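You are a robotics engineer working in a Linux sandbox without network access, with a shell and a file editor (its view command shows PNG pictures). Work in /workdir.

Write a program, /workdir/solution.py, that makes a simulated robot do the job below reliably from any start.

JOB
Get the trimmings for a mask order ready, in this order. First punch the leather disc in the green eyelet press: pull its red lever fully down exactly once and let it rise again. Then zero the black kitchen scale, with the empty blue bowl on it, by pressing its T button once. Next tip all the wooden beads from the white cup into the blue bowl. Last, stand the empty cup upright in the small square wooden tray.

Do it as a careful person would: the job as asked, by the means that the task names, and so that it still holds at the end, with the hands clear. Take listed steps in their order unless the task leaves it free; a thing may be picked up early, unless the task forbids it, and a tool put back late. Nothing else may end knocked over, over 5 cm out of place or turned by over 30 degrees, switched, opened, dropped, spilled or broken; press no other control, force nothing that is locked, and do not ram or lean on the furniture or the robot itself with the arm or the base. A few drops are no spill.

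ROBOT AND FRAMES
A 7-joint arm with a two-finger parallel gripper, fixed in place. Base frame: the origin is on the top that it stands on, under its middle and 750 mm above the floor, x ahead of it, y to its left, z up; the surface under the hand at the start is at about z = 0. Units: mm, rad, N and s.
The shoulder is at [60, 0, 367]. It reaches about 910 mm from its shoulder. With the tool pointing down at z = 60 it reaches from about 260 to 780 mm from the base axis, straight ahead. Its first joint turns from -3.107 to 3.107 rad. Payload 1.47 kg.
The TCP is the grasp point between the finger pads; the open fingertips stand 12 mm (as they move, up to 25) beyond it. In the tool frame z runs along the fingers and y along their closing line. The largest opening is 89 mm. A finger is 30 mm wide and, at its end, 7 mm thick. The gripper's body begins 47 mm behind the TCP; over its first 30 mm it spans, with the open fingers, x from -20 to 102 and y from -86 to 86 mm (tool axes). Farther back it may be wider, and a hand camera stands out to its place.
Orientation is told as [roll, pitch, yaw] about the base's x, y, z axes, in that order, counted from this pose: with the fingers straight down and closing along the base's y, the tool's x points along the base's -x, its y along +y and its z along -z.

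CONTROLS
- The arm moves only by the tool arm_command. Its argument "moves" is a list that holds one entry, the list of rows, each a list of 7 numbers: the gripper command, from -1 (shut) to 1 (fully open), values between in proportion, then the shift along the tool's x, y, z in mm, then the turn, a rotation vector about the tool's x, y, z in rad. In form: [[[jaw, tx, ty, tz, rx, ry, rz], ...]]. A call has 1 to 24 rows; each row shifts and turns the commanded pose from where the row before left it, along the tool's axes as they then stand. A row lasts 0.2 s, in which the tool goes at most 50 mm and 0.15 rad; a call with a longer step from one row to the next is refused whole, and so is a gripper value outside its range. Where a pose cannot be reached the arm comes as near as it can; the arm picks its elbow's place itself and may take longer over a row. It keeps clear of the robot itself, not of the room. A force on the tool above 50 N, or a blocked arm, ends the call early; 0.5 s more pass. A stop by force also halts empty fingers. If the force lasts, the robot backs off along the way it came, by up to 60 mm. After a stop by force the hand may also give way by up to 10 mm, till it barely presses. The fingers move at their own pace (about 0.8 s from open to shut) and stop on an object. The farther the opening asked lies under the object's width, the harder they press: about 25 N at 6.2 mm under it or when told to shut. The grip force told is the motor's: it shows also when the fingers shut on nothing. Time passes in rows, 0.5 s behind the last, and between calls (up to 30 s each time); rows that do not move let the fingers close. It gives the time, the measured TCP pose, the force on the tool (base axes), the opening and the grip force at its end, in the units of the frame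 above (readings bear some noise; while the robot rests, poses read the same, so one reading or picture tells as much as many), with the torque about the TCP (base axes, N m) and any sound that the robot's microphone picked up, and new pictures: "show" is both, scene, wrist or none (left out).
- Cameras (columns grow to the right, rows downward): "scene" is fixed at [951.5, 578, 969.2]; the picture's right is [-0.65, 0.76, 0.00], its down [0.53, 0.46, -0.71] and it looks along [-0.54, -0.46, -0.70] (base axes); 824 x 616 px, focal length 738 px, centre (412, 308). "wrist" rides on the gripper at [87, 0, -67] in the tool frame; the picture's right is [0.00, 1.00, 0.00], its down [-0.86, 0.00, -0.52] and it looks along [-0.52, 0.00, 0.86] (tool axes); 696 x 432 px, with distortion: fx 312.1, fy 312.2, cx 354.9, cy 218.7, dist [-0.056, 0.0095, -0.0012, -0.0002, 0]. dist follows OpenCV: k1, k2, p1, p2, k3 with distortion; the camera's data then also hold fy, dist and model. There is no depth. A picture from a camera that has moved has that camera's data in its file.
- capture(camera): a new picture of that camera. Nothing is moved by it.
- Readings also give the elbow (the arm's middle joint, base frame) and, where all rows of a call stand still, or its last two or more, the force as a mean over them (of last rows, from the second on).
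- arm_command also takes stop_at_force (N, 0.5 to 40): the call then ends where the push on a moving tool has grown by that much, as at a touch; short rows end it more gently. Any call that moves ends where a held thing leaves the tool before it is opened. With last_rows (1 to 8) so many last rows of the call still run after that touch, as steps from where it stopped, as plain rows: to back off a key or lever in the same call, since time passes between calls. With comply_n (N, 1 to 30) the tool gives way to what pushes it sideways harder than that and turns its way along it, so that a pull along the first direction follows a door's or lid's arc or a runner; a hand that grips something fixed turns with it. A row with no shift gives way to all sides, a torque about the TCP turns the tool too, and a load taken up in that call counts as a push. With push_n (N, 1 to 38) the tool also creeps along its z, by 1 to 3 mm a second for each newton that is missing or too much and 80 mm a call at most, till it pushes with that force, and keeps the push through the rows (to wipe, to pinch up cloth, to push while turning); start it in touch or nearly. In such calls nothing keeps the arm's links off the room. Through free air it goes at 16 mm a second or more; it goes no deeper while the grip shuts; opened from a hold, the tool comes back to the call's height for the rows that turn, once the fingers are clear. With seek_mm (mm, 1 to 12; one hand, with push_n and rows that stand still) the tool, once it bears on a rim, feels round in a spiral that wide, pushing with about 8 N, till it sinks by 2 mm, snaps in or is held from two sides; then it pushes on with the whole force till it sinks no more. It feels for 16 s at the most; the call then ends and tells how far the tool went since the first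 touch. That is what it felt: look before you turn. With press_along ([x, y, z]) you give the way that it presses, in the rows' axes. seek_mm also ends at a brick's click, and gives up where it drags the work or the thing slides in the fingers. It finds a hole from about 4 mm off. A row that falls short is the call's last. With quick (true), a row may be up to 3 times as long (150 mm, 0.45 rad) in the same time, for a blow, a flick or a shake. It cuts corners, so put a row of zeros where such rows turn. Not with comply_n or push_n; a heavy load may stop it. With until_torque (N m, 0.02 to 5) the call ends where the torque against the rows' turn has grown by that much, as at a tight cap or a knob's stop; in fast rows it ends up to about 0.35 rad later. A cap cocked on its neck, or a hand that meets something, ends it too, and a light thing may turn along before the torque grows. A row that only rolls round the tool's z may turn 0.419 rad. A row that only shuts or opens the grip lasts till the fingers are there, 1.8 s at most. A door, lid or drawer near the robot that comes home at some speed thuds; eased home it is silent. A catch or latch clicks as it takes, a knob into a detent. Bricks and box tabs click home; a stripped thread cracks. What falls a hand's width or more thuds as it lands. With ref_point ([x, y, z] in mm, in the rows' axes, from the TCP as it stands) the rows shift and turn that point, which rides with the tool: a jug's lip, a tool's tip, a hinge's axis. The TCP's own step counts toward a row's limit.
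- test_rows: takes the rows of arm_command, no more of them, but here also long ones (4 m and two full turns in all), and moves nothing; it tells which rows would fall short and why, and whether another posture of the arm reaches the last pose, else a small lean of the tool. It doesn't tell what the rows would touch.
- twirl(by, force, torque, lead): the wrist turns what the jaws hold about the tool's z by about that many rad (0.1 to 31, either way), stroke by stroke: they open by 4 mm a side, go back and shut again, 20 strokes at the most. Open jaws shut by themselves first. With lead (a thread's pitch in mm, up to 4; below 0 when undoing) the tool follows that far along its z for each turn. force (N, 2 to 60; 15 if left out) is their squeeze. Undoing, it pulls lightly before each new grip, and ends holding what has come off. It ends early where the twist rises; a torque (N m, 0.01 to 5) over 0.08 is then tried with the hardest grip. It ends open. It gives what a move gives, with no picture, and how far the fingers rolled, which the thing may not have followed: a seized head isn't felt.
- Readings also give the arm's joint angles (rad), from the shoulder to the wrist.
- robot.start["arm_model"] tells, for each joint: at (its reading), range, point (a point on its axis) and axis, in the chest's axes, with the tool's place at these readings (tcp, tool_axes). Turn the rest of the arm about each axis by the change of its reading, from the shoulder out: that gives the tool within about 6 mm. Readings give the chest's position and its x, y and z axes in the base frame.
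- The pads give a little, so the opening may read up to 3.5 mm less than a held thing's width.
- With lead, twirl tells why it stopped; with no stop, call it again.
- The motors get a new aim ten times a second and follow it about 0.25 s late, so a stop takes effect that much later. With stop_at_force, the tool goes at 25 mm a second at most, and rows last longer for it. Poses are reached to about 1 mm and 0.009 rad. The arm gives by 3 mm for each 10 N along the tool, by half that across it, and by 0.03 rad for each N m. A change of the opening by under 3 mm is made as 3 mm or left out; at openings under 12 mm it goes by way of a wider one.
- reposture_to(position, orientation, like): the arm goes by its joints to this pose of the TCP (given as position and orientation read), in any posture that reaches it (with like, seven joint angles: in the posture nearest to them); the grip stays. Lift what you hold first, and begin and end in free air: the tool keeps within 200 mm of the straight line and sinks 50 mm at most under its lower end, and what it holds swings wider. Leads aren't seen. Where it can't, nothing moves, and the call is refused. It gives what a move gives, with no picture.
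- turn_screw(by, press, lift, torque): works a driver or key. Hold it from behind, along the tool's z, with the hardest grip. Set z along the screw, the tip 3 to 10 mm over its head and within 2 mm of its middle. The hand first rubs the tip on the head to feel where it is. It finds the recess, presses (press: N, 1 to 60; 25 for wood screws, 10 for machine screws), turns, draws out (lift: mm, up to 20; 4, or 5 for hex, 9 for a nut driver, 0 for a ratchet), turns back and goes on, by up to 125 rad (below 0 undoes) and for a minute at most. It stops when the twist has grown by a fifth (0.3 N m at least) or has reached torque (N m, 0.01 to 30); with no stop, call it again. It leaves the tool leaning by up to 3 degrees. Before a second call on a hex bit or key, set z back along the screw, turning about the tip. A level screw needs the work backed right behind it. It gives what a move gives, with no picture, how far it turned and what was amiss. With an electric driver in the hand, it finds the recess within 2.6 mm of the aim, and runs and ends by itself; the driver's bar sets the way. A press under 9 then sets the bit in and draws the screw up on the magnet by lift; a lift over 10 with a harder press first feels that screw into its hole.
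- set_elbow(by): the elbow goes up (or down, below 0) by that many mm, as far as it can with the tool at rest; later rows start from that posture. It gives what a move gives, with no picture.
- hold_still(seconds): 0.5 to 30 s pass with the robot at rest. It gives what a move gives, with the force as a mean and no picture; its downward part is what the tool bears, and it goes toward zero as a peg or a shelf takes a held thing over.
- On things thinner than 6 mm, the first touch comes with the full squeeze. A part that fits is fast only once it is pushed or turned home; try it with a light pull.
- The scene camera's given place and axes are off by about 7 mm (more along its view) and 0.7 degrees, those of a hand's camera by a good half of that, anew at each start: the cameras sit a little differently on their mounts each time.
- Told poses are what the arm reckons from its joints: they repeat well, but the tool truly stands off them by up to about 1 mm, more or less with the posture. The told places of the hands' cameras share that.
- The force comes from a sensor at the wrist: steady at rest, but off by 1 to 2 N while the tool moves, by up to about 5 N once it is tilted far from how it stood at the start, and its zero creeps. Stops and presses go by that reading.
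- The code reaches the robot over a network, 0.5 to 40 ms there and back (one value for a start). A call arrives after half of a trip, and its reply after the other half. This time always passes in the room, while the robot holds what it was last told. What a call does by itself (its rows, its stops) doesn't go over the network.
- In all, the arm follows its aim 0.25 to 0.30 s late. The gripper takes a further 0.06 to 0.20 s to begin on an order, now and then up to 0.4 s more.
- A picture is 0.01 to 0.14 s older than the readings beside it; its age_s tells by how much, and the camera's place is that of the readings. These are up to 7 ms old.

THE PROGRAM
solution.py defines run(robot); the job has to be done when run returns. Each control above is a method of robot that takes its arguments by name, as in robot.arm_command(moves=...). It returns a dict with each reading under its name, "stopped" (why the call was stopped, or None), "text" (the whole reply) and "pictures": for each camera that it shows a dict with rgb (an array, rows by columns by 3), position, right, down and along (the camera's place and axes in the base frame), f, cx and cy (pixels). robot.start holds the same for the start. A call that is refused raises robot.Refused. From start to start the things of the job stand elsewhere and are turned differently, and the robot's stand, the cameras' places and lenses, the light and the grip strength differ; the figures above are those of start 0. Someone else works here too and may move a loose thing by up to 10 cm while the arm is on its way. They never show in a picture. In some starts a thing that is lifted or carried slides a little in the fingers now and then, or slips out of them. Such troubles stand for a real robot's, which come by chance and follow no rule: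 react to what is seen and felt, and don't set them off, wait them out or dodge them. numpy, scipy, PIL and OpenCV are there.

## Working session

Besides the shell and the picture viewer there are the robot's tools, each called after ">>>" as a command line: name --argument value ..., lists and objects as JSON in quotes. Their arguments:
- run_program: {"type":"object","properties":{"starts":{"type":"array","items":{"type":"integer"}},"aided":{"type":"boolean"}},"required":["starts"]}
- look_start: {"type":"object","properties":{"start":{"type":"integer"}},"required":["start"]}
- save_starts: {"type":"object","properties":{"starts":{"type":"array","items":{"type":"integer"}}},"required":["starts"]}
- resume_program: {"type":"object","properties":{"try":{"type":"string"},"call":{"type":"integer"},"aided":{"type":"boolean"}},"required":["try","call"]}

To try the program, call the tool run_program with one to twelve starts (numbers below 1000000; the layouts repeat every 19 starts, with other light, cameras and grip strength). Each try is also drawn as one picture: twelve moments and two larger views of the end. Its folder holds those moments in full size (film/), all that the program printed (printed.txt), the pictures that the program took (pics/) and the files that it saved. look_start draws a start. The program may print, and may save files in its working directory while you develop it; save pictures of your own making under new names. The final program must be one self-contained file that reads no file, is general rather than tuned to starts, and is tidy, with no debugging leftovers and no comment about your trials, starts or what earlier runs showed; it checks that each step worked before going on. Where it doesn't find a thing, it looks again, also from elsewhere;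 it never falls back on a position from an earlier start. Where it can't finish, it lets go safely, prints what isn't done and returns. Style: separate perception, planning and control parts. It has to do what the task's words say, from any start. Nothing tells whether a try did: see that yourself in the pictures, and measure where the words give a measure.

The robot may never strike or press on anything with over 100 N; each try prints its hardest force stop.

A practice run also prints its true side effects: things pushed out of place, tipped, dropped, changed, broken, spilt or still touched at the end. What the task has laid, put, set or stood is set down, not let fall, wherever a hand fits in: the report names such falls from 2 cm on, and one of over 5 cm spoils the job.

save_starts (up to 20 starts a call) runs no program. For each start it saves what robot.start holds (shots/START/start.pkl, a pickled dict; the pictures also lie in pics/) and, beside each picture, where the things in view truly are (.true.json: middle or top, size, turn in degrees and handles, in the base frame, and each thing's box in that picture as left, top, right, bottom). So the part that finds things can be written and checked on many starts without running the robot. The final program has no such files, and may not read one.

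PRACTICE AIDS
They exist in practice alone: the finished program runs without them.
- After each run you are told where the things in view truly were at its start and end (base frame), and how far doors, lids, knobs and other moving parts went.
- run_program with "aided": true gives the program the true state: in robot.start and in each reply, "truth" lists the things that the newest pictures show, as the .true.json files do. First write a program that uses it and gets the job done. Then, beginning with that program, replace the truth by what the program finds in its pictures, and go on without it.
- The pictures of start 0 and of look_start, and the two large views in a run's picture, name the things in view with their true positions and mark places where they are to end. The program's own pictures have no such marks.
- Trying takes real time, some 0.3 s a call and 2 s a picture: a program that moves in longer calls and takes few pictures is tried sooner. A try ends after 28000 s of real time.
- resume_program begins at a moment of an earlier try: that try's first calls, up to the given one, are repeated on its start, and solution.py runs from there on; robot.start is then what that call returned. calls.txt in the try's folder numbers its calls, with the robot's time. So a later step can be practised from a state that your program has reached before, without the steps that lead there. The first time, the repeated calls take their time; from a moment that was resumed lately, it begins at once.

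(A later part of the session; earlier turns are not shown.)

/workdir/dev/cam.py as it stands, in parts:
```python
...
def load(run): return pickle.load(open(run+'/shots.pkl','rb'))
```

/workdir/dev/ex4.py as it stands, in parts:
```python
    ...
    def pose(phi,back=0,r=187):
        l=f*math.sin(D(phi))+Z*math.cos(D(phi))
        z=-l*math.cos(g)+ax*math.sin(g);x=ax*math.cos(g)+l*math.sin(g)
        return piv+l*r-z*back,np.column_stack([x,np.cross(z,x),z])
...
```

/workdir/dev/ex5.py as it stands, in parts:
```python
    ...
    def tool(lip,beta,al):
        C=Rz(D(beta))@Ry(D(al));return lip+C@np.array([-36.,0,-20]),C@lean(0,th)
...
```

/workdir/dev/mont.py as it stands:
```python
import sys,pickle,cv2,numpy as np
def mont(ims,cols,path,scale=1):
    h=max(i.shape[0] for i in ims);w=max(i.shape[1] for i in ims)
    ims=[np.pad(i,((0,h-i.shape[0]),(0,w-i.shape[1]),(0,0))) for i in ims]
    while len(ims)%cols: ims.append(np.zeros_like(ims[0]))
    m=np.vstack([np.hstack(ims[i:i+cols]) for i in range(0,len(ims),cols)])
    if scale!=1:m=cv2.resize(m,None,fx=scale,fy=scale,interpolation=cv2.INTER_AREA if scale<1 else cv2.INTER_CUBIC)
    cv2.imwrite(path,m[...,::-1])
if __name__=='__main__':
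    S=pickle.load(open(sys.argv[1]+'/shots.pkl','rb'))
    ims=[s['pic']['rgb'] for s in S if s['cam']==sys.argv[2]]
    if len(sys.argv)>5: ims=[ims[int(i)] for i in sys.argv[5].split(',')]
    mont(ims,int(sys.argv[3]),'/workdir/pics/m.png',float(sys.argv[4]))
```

View /workdir/pics/m.png

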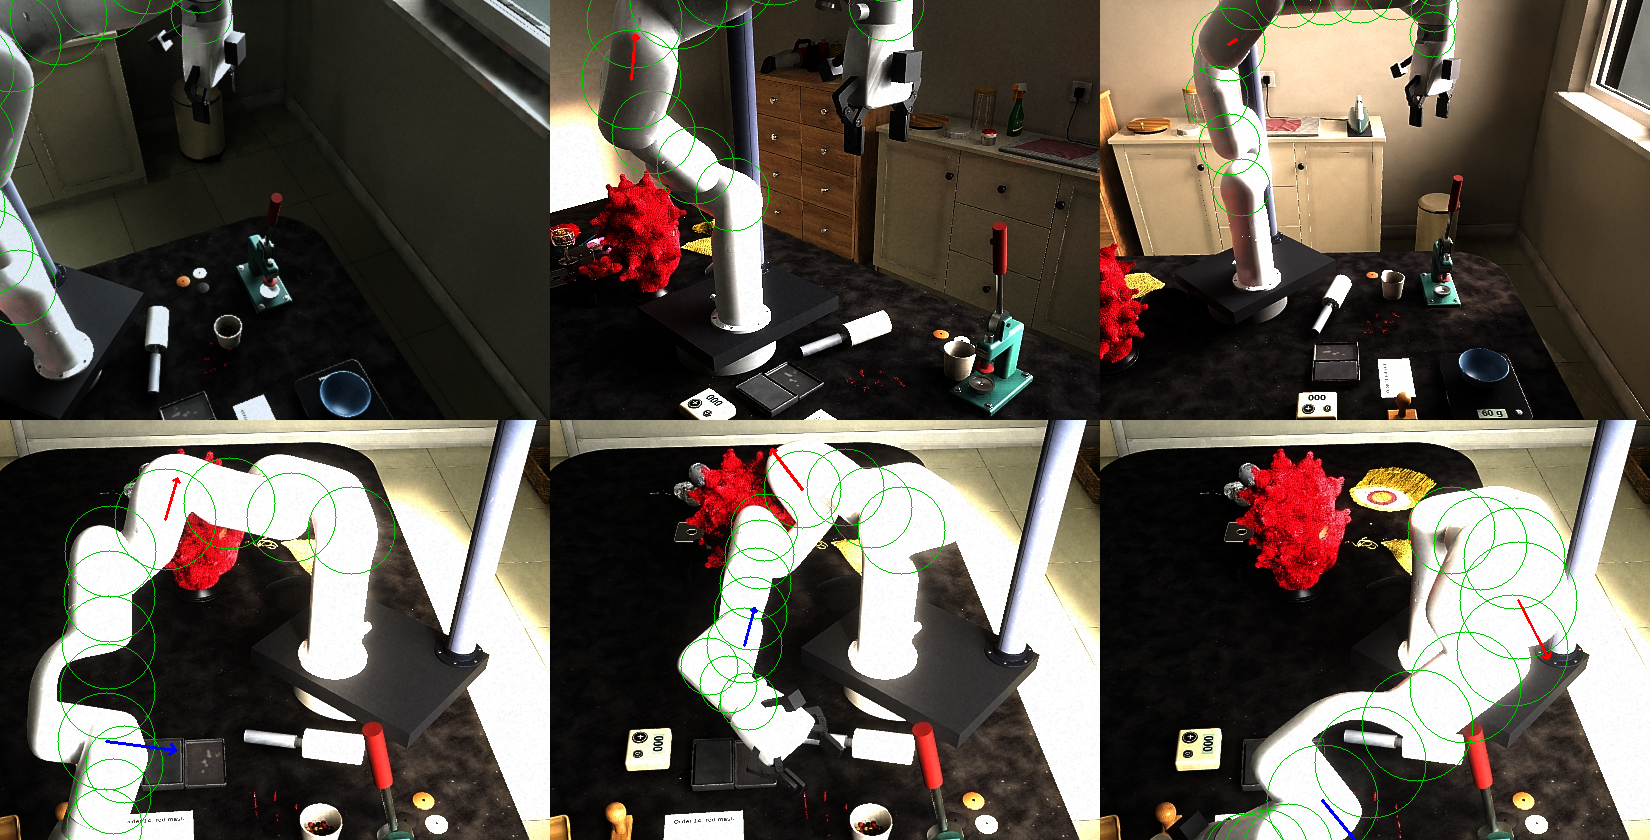

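```bash
mkdir -p /workdir/parts; cd /workdir/parts; cat > 0_head.py <<'E'
"""Get the trimmings for a mask order ready.

Pull the eyelet press's lever, zero the scale, tip the beads into the bowl and stand
the cup in the tray. Lengths are in mm, angles in rad; a pose is (position, axes).
"""
import math
from collections import namedtuple
from itertools import product

import cv2
import numpy as np
from scipy.optimize import least_squares
from scipy.spatial import cKDTree
from scipy.spatial.transform import Rotation

# ======================================================================================
# Geometry, and the sizes of things
# ======================================================================================

DEG = math.pi / 180
UP = np.array([0.0, 0.0, 1.0])
TOOL_AT_ZERO = np.diag([-1.0, 1.0, -1.0])
SHOULDER = np.array([60.0, 0.0, 367.0])
FULL_OPENING = 89.0
SHUT_FINGERTIP = np.array([-15.5, 0.0, 25.0])   # its lowest edge when the tool leans

# The press: origin under the lever's pivot, x the way the lever is pulled.
PIVOT_HEIGHT = 165.0
LEVER_UP, LEVER_DOWN = 15 * DEG, 80 * DEG       # from the vertical
HANDLE_SPAN, HANDLE_RADIUS = (120.0, 220.0), 12.5

# The scale: origin in the middle of its display, x away from the bowl.
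SCALE_HEIGHT = 18.0
BUTTON = np.array([0.0, 55.5, 21.0])

BOWL_RADIUS, BOWL_RIM = 55.0, 64.0
CUP_RADIUS, CUP_FOOT_RADIUS, CUP_HEIGHT = 33.0, 24.5, 60.0
TRAY_SIDE, TRAY_FLOOR, TRAY_RIM = 105.0, 4.0, 12.0


class Setback(Exception):
    """A step did not go as it should."""


def turned(vector):
    return Rotation.from_rotvec(vector).as_matrix()


def turn_between(axes, other):
    """Rotation vector from one set of axes to another, told in the first."""
    return Rotation.from_matrix(axes.T @ other).as_rotvec()


def heading(azimuth):
    return np.array([math.cos(azimuth), math.sin(azimuth), 0.0])


def bearing(point):
    """Azimuth of a point as seen from the shoulder."""
    return math.atan2(point[1] - SHOULDER[1], point[0] - SHOULDER[0])


def wrapped(angle):
    return (angle + math.pi) % (2 * math.pi) - math.pi


def apart(a, b):
    """Level distance of two points."""
    return math.hypot(a[0] - b[0], a[1] - b[1])


def at_height(point, z):
    return np.array([point[0], point[1], z], float)


def lean(azimuth, tilt):
    """Tool axes with the fingers `tilt` off straight down toward `azimuth`, camera on top."""
    return turned(UP * azimuth) @ turned([0, -tilt, 0]) @ np.diag([1.0, -1.0, -1.0])


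def shifted(pose, by):
    return pose[0] + by, pose[1]


def placed(points, place):
    """Points of a thing in the base frame; place is (x, y, yaw)."""
    c, s = math.cos(place[2]), math.sin(place[2])
    return np.asarray(points) @ np.array([[c, s, 0], [-s, c, 0], [0, 0, 1]]) + at_height(place, 0)


def subdivide(poses, shift, turn):
    """Positions and axes along straight moves through the poses, in steps no longer than given."""
    points, axes = [np.array([poses[0][0]])], [np.array([poses[0][1]])]
    for (p0, r0), (p1, r1) in zip(poses, poses[1:]):
        vector = turn_between(r0, r1)
        count = max(1, math.ceil(max(np.linalg.norm(p1 - p0) / shift, np.linalg.norm(vector) / turn)))
        share = np.arange(1, count + 1)[:, None] / count
        points.append(p0 + share * (p1 - p0))
        axes.append(r0 @ turned(share * vector))
    return np.concatenate(points), np.concatenate(axes)


def ring(radius, z, count=40):
    angles = np.arange(count) * 2 * math.pi / count
    return np.column_stack([radius * np.cos(angles), radius * np.sin(angles), np.full(count, z)])


def slab(length, width, z, corner, middle=0.0):
    """Outline of a rectangle with rounded corners, counter-clockwise."""
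    arcs = []
    for k, (sx, sy) in enumerate([(1, 1), (-1, 1), (-1, -1), (1, -1)]):
        centre = np.array([middle + sx * (length / 2 - corner), sy * (width / 2 - corner), z])
        arcs += [centre + corner * heading((k + part) * math.pi / 2) for part in (0, 1 / 3, 2 / 3, 1)]
    return np.array(arcs)


def block(xs, ys, zs, step=None):
    """Corners of a box or, with a step, points that fill it."""
    spans = [np.linspace(a, b, math.ceil((b - a) / step) + 1 if step else 2) for a, b in (xs, ys, zs)]
    return np.stack(np.meshgrid(*spans), -1).reshape(-1, 3)


def on_lever(points, angle=LEVER_UP):
    """Points told along the lever (z from the pivot outward) in the press's frame."""
    return np.asarray(points) @ turned([0, angle, 0]).T + UP * PIVOT_HEIGHT


E
cat > 1_see.py <<'E'
# ======================================================================================
# Perception
# ======================================================================================

WORK_AREA = ((100.0, 1020.0), (-600.0, 600.0))

# A part is a convex body, and the mix of red, green and blue in which it stands out.
Part = namedtuple("Part", "vertices mix")
# A kind of thing: its top outline, the turn after which that repeats (0 if round), its parts,
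# and the range of (mix - grey) / grey in which the colour of its first part lies.
Kind = namedtuple("Kind", "name top period parts tint")
Sighting = namedtuple("Sighting", "place support")

GREY, RED, TEAL, BLUE, WOOD = (1 / 3, 1 / 3, 1 / 3), (2, -0.75, -0.75), (-1, 2, 0), (-1, 0, 2), (2, 0, -1)
PLATE_TOP, TRAY_TOP = slab(165, 95, 13, 5, middle=-15), slab(TRAY_SIDE, TRAY_SIDE, TRAY_RIM, 11)
DISPLAY_TOP = slab(24, 61, SCALE_HEIGHT, 0.5)
HANDLE = Part(on_lever(np.vstack([ring(HANDLE_RADIUS, z, 16) for z in HANDLE_SPAN])), RED)
CUP_BODY = np.vstack([ring(CUP_RADIUS, CUP_HEIGHT), ring(CUP_FOOT_RADIUS, 0)])
BOWL_BODY = np.vstack([ring(BOWL_RADIUS, BOWL_RIM), ring(46, 42), ring(24, SCALE_HEIGHT)])

PRESS = Kind("press", PLATE_TOP, 2 * math.pi,
             [Part(np.vstack([PLATE_TOP, PLATE_TOP * [1, 1, 0.2]]), TEAL), HANDLE], (0.03, 9))
BOWL = Kind("bowl", ring(BOWL_RADIUS, BOWL_RIM), 0, [Part(BOWL_BODY, BLUE)], (0.03, 9))
CUP = Kind("cup", ring(CUP_RADIUS, CUP_HEIGHT), 0, [Part(CUP_BODY, GREY)], (-1, 1))
TRAY = Kind("tray", TRAY_TOP, math.pi / 2,
            [Part(np.vstack([TRAY_TOP, slab(97, 97, 0, 9)]), WOOD)], (0.12, 9))
DISPLAY = Kind("scale's display", DISPLAY_TOP, math.pi, [Part(DISPLAY_TOP, GREY)], (-1, 1))


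def hand_bodies(opening):
    """Convex bodies, in the tool frame, of what the hand's camera sees of the hand."""
    bodies = [block((-25, 25), (-55, 55), (-60, -47))]
    inner, tip = opening / 2, 25 - 13 * (opening / FULL_OPENING) ** 2
    for side in (1, -1):
        knuckle = block((-15, 15), (inner, inner + 20), (tip - 55, tip - 40))
        bodies.append(block((-16, 16), (inner, inner + 11), (tip - 45, tip)) * [1, side, 1])
        bodies.append(np.vstack([knuckle, block((-12, 12), (25, 86), (-65, -58))]) * [1, side, 1])
    return bodies


class View:
    """One picture of the hand's camera, with the pose that the tool had."""

    def __init__(self, picture, tool, opening):
        self.rgb = np.asarray(picture["rgb"], np.float32)
        self.tool, self.opening = tool, opening
        left, _, right = np.linalg.svd(np.array([picture[k] for k in ("right", "down", "along")], float))
        self.told = np.array(picture["position"], float), left @ right
        self.origin, self.axes = self.told
        self.focal = np.array([picture["f"], picture.get("fy", picture["f"])], float)
        self.centre = np.array([picture["cx"], picture["cy"]], float)
        self.distortion = np.array(picture.get("dist", np.zeros(5)), float)
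        self.channels = {}
        self.clear = np.ones(self.rgb.shape[:2], np.uint8)
        for body in hand_bodies(opening):
            self.hide(body @ tool[1].T + tool[0], 14)

    def correct(self, mount):
        """Apply the mount's error: a shift in mm and a turn in mrad, in the camera's axes."""
        self.origin = self.told[0] + mount[:3] @ self.told[1]
        self.axes = turned(mount[3:] * 1e-3) @ self.told[1]

    def project(self, points):
        local = (np.asarray(points, float) - self.origin) @ self.axes.T
        depth = np.maximum(local[..., 2], 1e-3)
        x, y = np.clip(local[..., 0] / depth, -2, 2), np.clip(local[..., 1] / depth, -2, 2)
        k1, k2, p1, p2, k3 = self.distortion
        r2 = x * x + y * y
        gain = 1 + r2 * (k1 + r2 * (k2 + r2 * k3))
        bent = [x * gain + 2 * p1 * x * y + p2 * (r2 + 2 * x * x), y * gain + p1 * (r2 + 2 * y * y) + 2 * p2 * x * y]
        return np.stack(bent, -1) * self.focal + self.centre

    def on_level(self, pixels, z):
        """Where the rays through the pixels meet the height z."""
        bent = ((pixels - self.centre) / self.focal).reshape(-1, 1, 2)
        flat = cv2.undistortPoints(bent, np.eye(3), self.distortion).reshape(-1, 2)
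        rays = np.column_stack([flat, np.ones(len(flat))]) @ self.axes
        return self.origin + rays * ((z - self.origin[2]) / rays[:, 2:])

    def cover(self, body, margin):
        """Mask of the pixels that a convex body covers."""
        mask = np.zeros(self.clear.shape, np.uint8)
        hull = cv2.convexHull(np.round(self.project(body)).astype(np.int32))
        cv2.fillConvexPoly(mask, hull, 1)
        cv2.polylines(mask, [hull], True, 1, 2 * margin + 1)
        return mask

    def hide(self, body, margin):
        self.clear[self.cover(body, margin) > 0] = 0

    def channel(self, mix):
        if mix not in self.channels:
            mixed = np.maximum(self.rgb @ np.array(mix, np.float32), 0)
            self.channels[mix] = cv2.GaussianBlur(mixed, (0, 0), 0.6)
        return self.channels[mix]

    @staticmethod
    def sample(image, pixels, how=cv2.INTER_LINEAR):
        grid = np.atleast_2d(pixels[..., 0]).astype(np.float32), np.atleast_2d(pixels[..., 1]).astype(np.float32)
        return cv2.remap(image, *grid, how).reshape(pixels.shape[:-1] + image.shape[2:])

    def shows(self, pixels):
        inside = np.all((pixels > 2) & (pixels < np.array(self.clear.shape[::-1]) - 3), -1)
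        return inside & (self.sample(self.clear, pixels, cv2.INTER_NEAREST) > 0)

    def from_above(self, mix, grid):
        """The picture laid on a grid of points, and where it shows them."""
        pixels = self.project(grid)
        return self.sample(self.channel(mix), pixels), self.shows(pixels)


def level_grid(area, z, step):
    xs, ys = np.meshgrid(np.arange(*area[0], step), np.arange(*area[1], step))
    return np.stack([xs, ys, np.full(xs.shape, float(z))], -1)


def around(point, radius):
    return (point[0] - radius, point[0] + radius), (point[1] - radius, point[1] + radius)


def contrast(inside, outside):
    return (inside - outside) / (inside + outside + 20)


# ---- The camera's mount, from the table's pattern as several views show it ----

def table_pattern(view, grid):
    """Band-passed top view of the table, and where nothing else is in it."""
    light, shown = view.from_above(GREY, grid)
    light = np.log(light + 8)
    pattern = cv2.GaussianBlur(light, (0, 0), 1) - cv2.GaussianBlur(light, (0, 0), 7)
    steep = np.linalg.norm(grid[..., :2] - view.origin[:2], axis=-1) < 1.3 * view.origin[2]
    return pattern, shown & steep & (np.abs(pattern) < 0.45)


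def pattern_shifts(first, second, reach, half=18):
    """Rows of (column, row, column shift, row shift) for patches found in both patterns."""
    usable = cv2.erode((first[1] & second[1]).astype(np.uint8), np.ones((2 * half + 1,) * 2, np.uint8))
    wide, found = half + reach, []
    for row, col in product(*(range(wide, size - wide, 20) for size in usable.shape)):
        if not usable[row, col]:
            continue
        match = cv2.matchTemplate(second[0][row - wide:row + wide + 1, col - wide:col + wide + 1],
                                  first[0][row - half:row + half + 1, col - half:col + half + 1],
                                  cv2.TM_CCOEFF_NORMED)
        _, peak, _, (x, y) = cv2.minMaxLoc(match)
        if peak < 0.7 or not (0 < x < 2 * reach and 0 < y < 2 * reach):
            continue
        before, after = match[[y, y - 1], [x - 1, x]], match[[y, y + 1], [x + 1, x]]
        sharpness = 2 * peak - before - after
        if sharpness.min() > 0.01:
            found.append([col, row, *(np.array([x, y]) - reach + (after - before) / (2 * sharpness))])
    return np.array(found).reshape(-1, 4)


def fit_mount(views, mount, reaches):
    """The mount error with which the views agree best on the table."""
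    step = 1.5
    grid = level_grid(WORK_AREA, 0, step)
    for reach in reaches:
        for view in views:
            view.correct(mount)
        patterns, pairs = [table_pattern(view, grid) for view in views], []
        for i, j in product(range(len(views)), repeat=2):
            shifts = pattern_shifts(patterns[i], patterns[j], reach) if i < j else ()
            if len(shifts):
                here = grid[shifts[:, 1].astype(int), shifts[:, 0].astype(int)]
                there = here + np.pad(shifts[:, 2:] * step, ((0, 0), (0, 1)))
                pairs.append((views[i], views[i].project(here), views[j], views[j].project(there)))

        def misfit(error):
            for view in views:
                view.correct(error)
            gaps = [(a.on_level(u, 0) - b.on_level(v, 0))[:, :2].ravel() for a, u, b, v in pairs]
            return np.concatenate(gaps + [error / [3, 3, 3, 5, 5, 5]])

        for scale in (3.0, 0.8):
            mount = least_squares(misfit, mount, loss="cauchy", f_scale=scale).x
    for view in views:
        view.correct(mount)
    return mount


# ---- Finding things by their outlines ----

def along_outline(corners, count):
    """Even samples of a convex polygon: the corners beside each, its share between them, its normal."""
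    edges = np.roll(corners, -1, 0) - corners
    lengths = np.linalg.norm(edges, axis=1) + 1e-9
    ends = np.cumsum(lengths)
    way = (np.arange(count) + 0.5) / count * ends[-1]
    k = np.searchsorted(ends, way)
    normals = edges[k][:, ::-1] * [1, -1] / lengths[k, None]
    normals *= np.sign(np.sum(normals * (corners[k] - corners.mean(0)), 1))[:, None]
    return k, (k + 1) % len(corners), (1 - (ends[k] - way) / lengths[k])[:, None], normals


def outline_votes(view, kind, area, step, keep):
    """The places at which most of the kind's top outline is brighter inside than outside."""
    grid = level_grid(area, kind.top[0, 2], step)
    light, shown = view.from_above(kind.parts[0].mix, grid)
    a, b, share, normals = along_outline(kind.top[:, :2], 32)
    points = kind.top[a, :2] * (1 - share) + kind.top[b, :2] * share
    pad = math.ceil(np.linalg.norm(points, axis=1).max() / step) + 4
    padded = np.pad(np.where(shown, light, np.nan), pad, constant_values=np.nan)
    rows, cols = light.shape
    best, best_yaw = np.zeros(light.shape), np.zeros(light.shape)
    for yaw in np.arange(0, kind.period or 1e-3, 6 * DEG):
        axes = turned(UP * yaw)[:2, :2]
        votes = np.zeros(light.shape, np.float32)
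        for point, normal in zip(points @ axes.T / step + pad, normals @ axes.T):
            (x0, y0), (x1, y1) = np.round([point - 1.4 * normal, point + 1.6 * normal]).astype(int)
            edge = contrast(padded[y0:y0 + rows, x0:x0 + cols], padded[y1:y1 + rows, x1:x1 + cols])
            votes += np.where(np.isnan(edge), 0.06, np.clip(edge, 0, 0.3))
        best_yaw[votes > best] = yaw
        best = np.maximum(best, votes)
    places = []
    for _ in range(keep):
        row, col = np.unravel_index(best.argmax(), best.shape)
        if best[row, col] < 0.3 * 0.3 * len(points):
            break
        places.append(np.array([*grid[row, col, :2], best_yaw[row, col]]))
        cv2.circle(best, (int(col), int(row)), int(20 / step), 0, -1)
    return places


def seek_edges(view, part, to_base, reach):
    """Silhouette points of a part that the view shows, with the edges found within reach of them."""
    pixels = view.project(to_base(part.vertices))
    hull = cv2.convexHull(pixels.astype(np.float32), returnPoints=False)[:, 0]
    a, b, share, normals = along_outline(pixels[hull], 60)
    points = part.vertices[hull[a]] * (1 - share) + part.vertices[hull[b]] * share
    expected = view.project(to_base(points))
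    offsets = np.arange(-reach - 1.5, reach + 1.6, 0.25)
    lines = expected[:, None] + offsets[:, None] * normals[:, None]
    shown = view.shows(lines[:, [0, len(offsets) // 2, -1]]).all(1)
    light = view.sample(view.channel(part.mix), lines)
    inside, outside, offsets = light[:, :-12], light[:, 12:], offsets[6:-6]
    pick = ((inside - outside) / np.sqrt(inside + outside + 20) * (1 - 0.3 * (offsets / reach) ** 2)).argmax(1)
    strong = contrast(inside, outside)[np.arange(len(pick)), pick] > 0.08
    good = shown & strong & (np.abs(offsets[pick]) < reach)
    return points[good], (expected + offsets[pick, None] * normals)[good], normals[good], shown.sum()


def fit_parts(views, parts, mover, values, reaches=(9, 5, 3)):
    """Fit the values from which mover(points, values) puts the parts into the base frame.

    Also gives, for each part, the share of its outline that edges bear out.
    """
    start = np.array(values, float)
    for reach in reaches:
        found = [(k, view, *seek_edges(view, part, lambda p: mover(p, values), reach))
                 for view, (k, part) in product(views, enumerate(parts))]

        def gaps(trial):
            return [np.sum((view.project(mover(points, trial)) - edges) * normals, 1)
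                    for _, view, points, edges, normals, _ in found]

        values = least_squares(lambda trial: np.concatenate(gaps(trial) + [(trial - start) * 0.01]),
                               values, loss="cauchy", x_scale="jac", max_nfev=12).x
    borne, shown = np.zeros(len(parts)), np.zeros(len(parts))
    for (k, view, *_, count), gap in zip(found, gaps(values)):
        size = np.ptp(view.project(mover(parts[k].vertices, values)), axis=0).min()
        borne[k] += np.sum(np.abs(gap) < 1.2 + 0.006 * size)
        shown[k] += count
    return values, borne / np.maximum(shown, 36)


def tint(views, kind, place):
    """How much the colour just inside the kind's top outline leans toward its mix."""
    middle = kind.top.mean(0)
    points = placed(np.vstack([middle + (kind.top - middle) * share for share in (0.7, 0.85)]), place)
    values = []
    for view in views:
        pixels = view.project(points)
        colours = view.sample(view.rgb, pixels)[view.shows(pixels)]
        values += list(colours @ kind.parts[0].mix / (colours.mean(1) + 1) - 1)
    return np.percentile(values, 65) if values else -9


def examine(views, kind, place):
    """Fit a kind of thing near a place; the support is 0 if it has the wrong colour."""
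    place, support = fit_parts(views, kind.parts, placed, place)
    fitting = kind.tint[0] < tint(views, kind, place) < kind.tint[1]
    return Sighting(place, support.min() * fitting)


def search(views, kind, area=WORK_AREA, step=3.0, least=0.6):
    """The place (x, y, yaw) of the best match for a kind of thing, or None."""
    tried, best = [], Sighting(None, least)
    for view in views:
        for place in outline_votes(view, kind, area, step, keep=4):
            turns = (0, math.pi) if kind is PRESS else (0,)
            for turn in turns:
                middle = kind.top.mean(0)
                guess = np.array([*(placed(middle, place) - placed(middle, [0, 0, place[2] + turn]))[:2],
                                  place[2] + turn])
                if any(apart(guess, other) < 5 and abs(wrapped(guess[2] - other[2])) < 0.1 for other in tried):
                    continue
                tried.append(guess)
                best = max(best, examine(views, kind, guess), key=lambda sighting: sighting.support)
    return best.place


E
cd ../dev; cat > lib.py <<'E'
import sys,glob,pickle,json,time,os
sys.path.insert(0,'/workdir/dev')
src=''.join(open(f).read() for f in sorted(glob.glob('/workdir/parts/*.py')))
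exec(compile(src,'parts','exec'))
from mont import mont
np.set_printoptions(precision=2,suppress=True,linewidth=170)
def rpy2R(o): return Rotation.from_euler('xyz',o).as_matrix()@TOOL_AT_ZERO
def start_of(s): return pickle.load(open(f'/workdir/shots/{s%19}/start.pkl','rb'))
def truth_of(s):
    T={t['name']:t for t in json.load(open(f'/workdir/shots/{s%19}/pics/000_scene.true.json'))['things']}
    l=T['press lever'];yaw=math.atan2(l['axis'][1],l['axis'][0])-math.pi/2
    b=np.array(T['kitchen scale tare button']['centre']);d=b-placed(BUTTON,[0,0,yaw])
    return {'press':np.r_[l['pivot'][:2],yaw],'bowl':np.r_[T['sorting bowl']['centre'][:2],0],'cup':np.r_[T['bead cup']['centre'][:2],0],
      'tray':np.r_[T['wooden tray']['top'][:2],T['wooden tray']['yaw']*DEG],"scale's display":np.r_[d[:2],yaw]}
def err(kind,place,T):
    if place is None:return None
    e=place-T[kind.name];e[2]=((e[2]+kind.period/2)%kind.period-kind.period/2)/DEG if kind.period else 0
    return np.round(e,1)
E
cat > t1.py <<'E'
from lib import *
S=pickle.load(open('../runs/002_start0/shots.pkl','rb'));W=[View(s['pic'],(s['p'],s['R']),s['width']) for s in S if s['cam']=='wrist']
st=start_of(0);v0=View(st['pictures']['wrist'],(np.array(st['position']),rpy2R(st['orientation'])),89)
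t=time.time();m=fit_mount([v0,W[0],W[3],W[4],W[7],W[8]],np.zeros(6),(16,5));print(m,time.time()-t)
for w in W:w.correct(m)
T=truth_of(0)
for i in(0,3,4,5,7,8,9):
    for k in(PRESS,BOWL,CUP,TRAY,DISPLAY):
        t=time.time();p=search([W[i]],k) if k is not DISPLAY else search([W[i]],k,around(T['bowl'],160),1.5)
        if p is not None:print(i,k.name,err(k,p,T),round(examine([W[i]],k,p).support,2),round(tint([W[i]],k,p),2),round(time.time()-t,2))
mont([(w.rgb*(0.5+0.5*w.clear[...,None])+np.array([0,60,0])*(1-w.clear[...,None])).clip(0,255).astype(np.uint8) for w in (W[0],W[5])],2,'../pics/m.png')
for s in range(19):
    st=start_of(s);v=View(st['pictures']['wrist'],(np.array(st['position']),rpy2R(st['orientation'])),89);T=truth_of(s);o=[]
    for k in(PRESS,BOWL,CUP,TRAY):
        p=search([v],k);o.append((k.name,None) if p is None else (k.name,str(err(k,p,T)),round(float(examine([v],k,p).support),2),round(float(tint([v],k,p)),2)))
    print(s,*o)
E
python3 t1.py
```

```text
[-0.75  3.95 -9.22 10.78 -5.23  3.05] 2.054008960723877
0 bowl [0.8 0.9 0. ] 1.0 0.63 0.08
0 tray [-0.2 -0.8  0.4] 1.0 0.95 0.19
0 scale's display [ 2.6 -0.5 -0.5] 1.0 -0.0 0.15
3 press [1.  0.6 0.1] 0.73 0.44 0.67
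3 bowl [0.2 2.2 0. ] 0.98 0.56 0.09
3 cup [-1.1  1.4  0. ] 1.0 -0.0 0.09
3 tray [0.  1.6 0.9] 1.0 1.03 0.19
3 scale's display [ 2.6 -0.8 -0.1] 0.75 -0.0 0.14
4 bowl [0.4 0.9 0. ] 0.93 0.65 0.08
4 tray [-1.2  1.4  0.4] 0.98 1.0 0.18
4 scale's display [ 1.5 -0.2 -0.1] 1.0 -0.0 0.15
5 bowl [0.8 1.5 0. ] 0.93 0.71 0.08
5 tray [-1.2  1.6  0.4] 1.0 1.01 0.18
5 scale's display [ 1.3 -0.1 -0.1] 1.0 -0.0 0.15
7 tray [-0.8  0.2 -0.1] 1.0 0.94 0.18
7 scale's display [ 1.7  4.3 -0. ] 0.98 -0.0 0.15
8 cup [0.1 1.9 0. ] 0.97 -0.01 0.08
8 scale's display [-118.4  138.1    1. ] 0.67 -0.01 0.14
0 ('press', '[-5.5 -0.8 -0. ]', 0.63, 0.12) ('bowl', '[-13.6   3.2   0. ]', 1.0, 0.58) ('cup', '[-7.8  1.4  0. ]', 1.0, -0.0) ('tray', '[-15.3   5.8  -0.6]', 1.0, 0.99)
1 ('press', None) ('bowl', '[1.8 1.8 0. ]', 0.97, 0.58) ('cup', '[2.  1.4 0. ]', 0.97, -0.01) ('tray', '[1.9 2.5 0. ]', 1.0, 0.96)
2 ('press', '[ 0.7 -0.6  0.7]', 0.65, 0.43) ('bowl', '[-4.  -0.7  0. ]', 0.98, 0.76) ('cup', '[-2.8 -0.5  0. ]', 1.0, -0.0) ('tray', None)
3 ('press', None) ('bowl', '[ 2.7 -3.2  0. ]', 1.0, 0.44) ('cup', '[ 0.8 -4.2  0. ]', 0.82, -0.01) ('tray', '[ 8.4 -2.3  0.8]', 1.0, 0.82)
4 ('press', None) ('bowl', '[-10.4  -5.1   0. ]', 1.0, 0.62) ('cup', '[-8.7 -6.6  0. ]', 1.0, -0.01) ('tray', '[-7.6 -5.4  0.8]', 1.0, 1.01)
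5 ('press', None) ('bowl', '[-7.4  5.3  0. ]', 1.0, 0.45) ('cup', '[-5.5  2.9  0. ]', 1.0, -0.0) ('tray', '[-7.7  7.7  0.5]', 1.0, 0.87)
6 ('press', None) ('bowl', '[ 5.4 10.5  0. ]', 0.92, 0.87) ('cup', None) ('tray', '[ 5.6  6.6 -0.4]', 0.98, 0.78)
7 ('press', None) ('bowl', '[-2.7 -3.2  0. ]', 1.0, 0.72) ('cup', None) ('tray', '[-3.7 -2.5  0.6]', 1.0, 0.81)
8 ('press', None) ('bowl', '[ 1.4 -2.2  0. ]', 1.0, 0.6) ('cup', '[ 2.5 -4.5  0. ]', 1.0, -0.01) ('tray', '[ 1.5  0.3 -0.5]', 1.0, 1.01)
9 ('press', '[ 2.6 -1.5 -0.9]', 0.65, 0.28) ('bowl', '[-0.9 -1.4  0. ]', 1.0, 0.61) ('cup', '[ 0.2 -2.   0. ]', 1.0, -0.0) ('tray', '[-3.  -0.2  1.5]', 1.0, 0.54)
10 ('press', None) ('bowl', '[-0.3  7.7  0. ]', 0.98, 0.8) ('cup', '[-2.3  7.9  0. ]', 0.85, -0.01) ('tray', '[-1.3  5.1  0.7]', 1.0, 0.54)
11 ('press', None) ('bowl', '[ -8.5 -12.4   0. ]', 1.0, 0.61) ('cup', '[ -7.9 -16.3   0. ]', 0.97, -0.01) ('tray', '[-12.3  -7.7   0.8]', 1.0, 0.82)
12 ('press', '[-1.1  4.3 -1.6]', 0.63, 0.32) ('bowl', '[-0.8  4.   0. ]', 0.78, 0.49) ('cup', '[-5.3  6.6  0. ]', 0.72, -0.01) ('tray', '[-1.4  7.3  0.9]', 0.89, 0.78)
13 ('press', None) ('bowl', '[1.5 0.4 0. ]', 0.95, 0.66) ('cup', None) ('tray', '[ 2.4 -0.2  0.3]', 1.0, 1.06)
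14 ('press', '[-0.1  0.3  0.6]', 0.73, 0.42) ('bowl', '[-0.1  7.4  0. ]', 1.0, 0.74) ('cup', '[-1.7  3.6  0. ]', 1.0, -0.01) ('tray', '[ 0.6 11.7 -0.1]', 1.0, 0.85)
15 ('press', '[ 1.  -0.4 -0.1]', 0.7, 0.43) ('bowl', '[-6.9  8.   0. ]', 0.96, 0.42) ('cup', '[-4.8  2.1  0. ]', 1.0, -0.0) ('tray', '[-4.  11.4  0.5]', 1.0, 0.86)
16 ('press', '[ 0.  -0.4 -0.4]', 0.75, 0.38) ('bowl', '[-3.6 -3.   0. ]', 0.9, 0.67) ('cup', '[-4.4 -1.6  0. ]', 1.0, -0.01) ('tray', '[-7.7 -6.2 -2. ]', 0.94, 0.77)
17 ('press', None) ('bowl', '[-6.9 -1.8  0. ]', 1.0, 0.73) ('cup', '[-6.6 -4.3  0. ]', 0.95, -0.01) ('tray', '[-6.5 -2.7  0.2]', 1.0, 0.65)
18 ('press', '[ 6.5 -2.5  1.5]', 0.63, 0.31) ('bowl', '[1.  0.2 0. ]', 0.93, 0.7) ('cup', '[ 4.  -2.5  0. ]', 1.0, -0.0) ('tray', '[ 3.8 -0.1 -0.3]', 1.0, 0.87)
```

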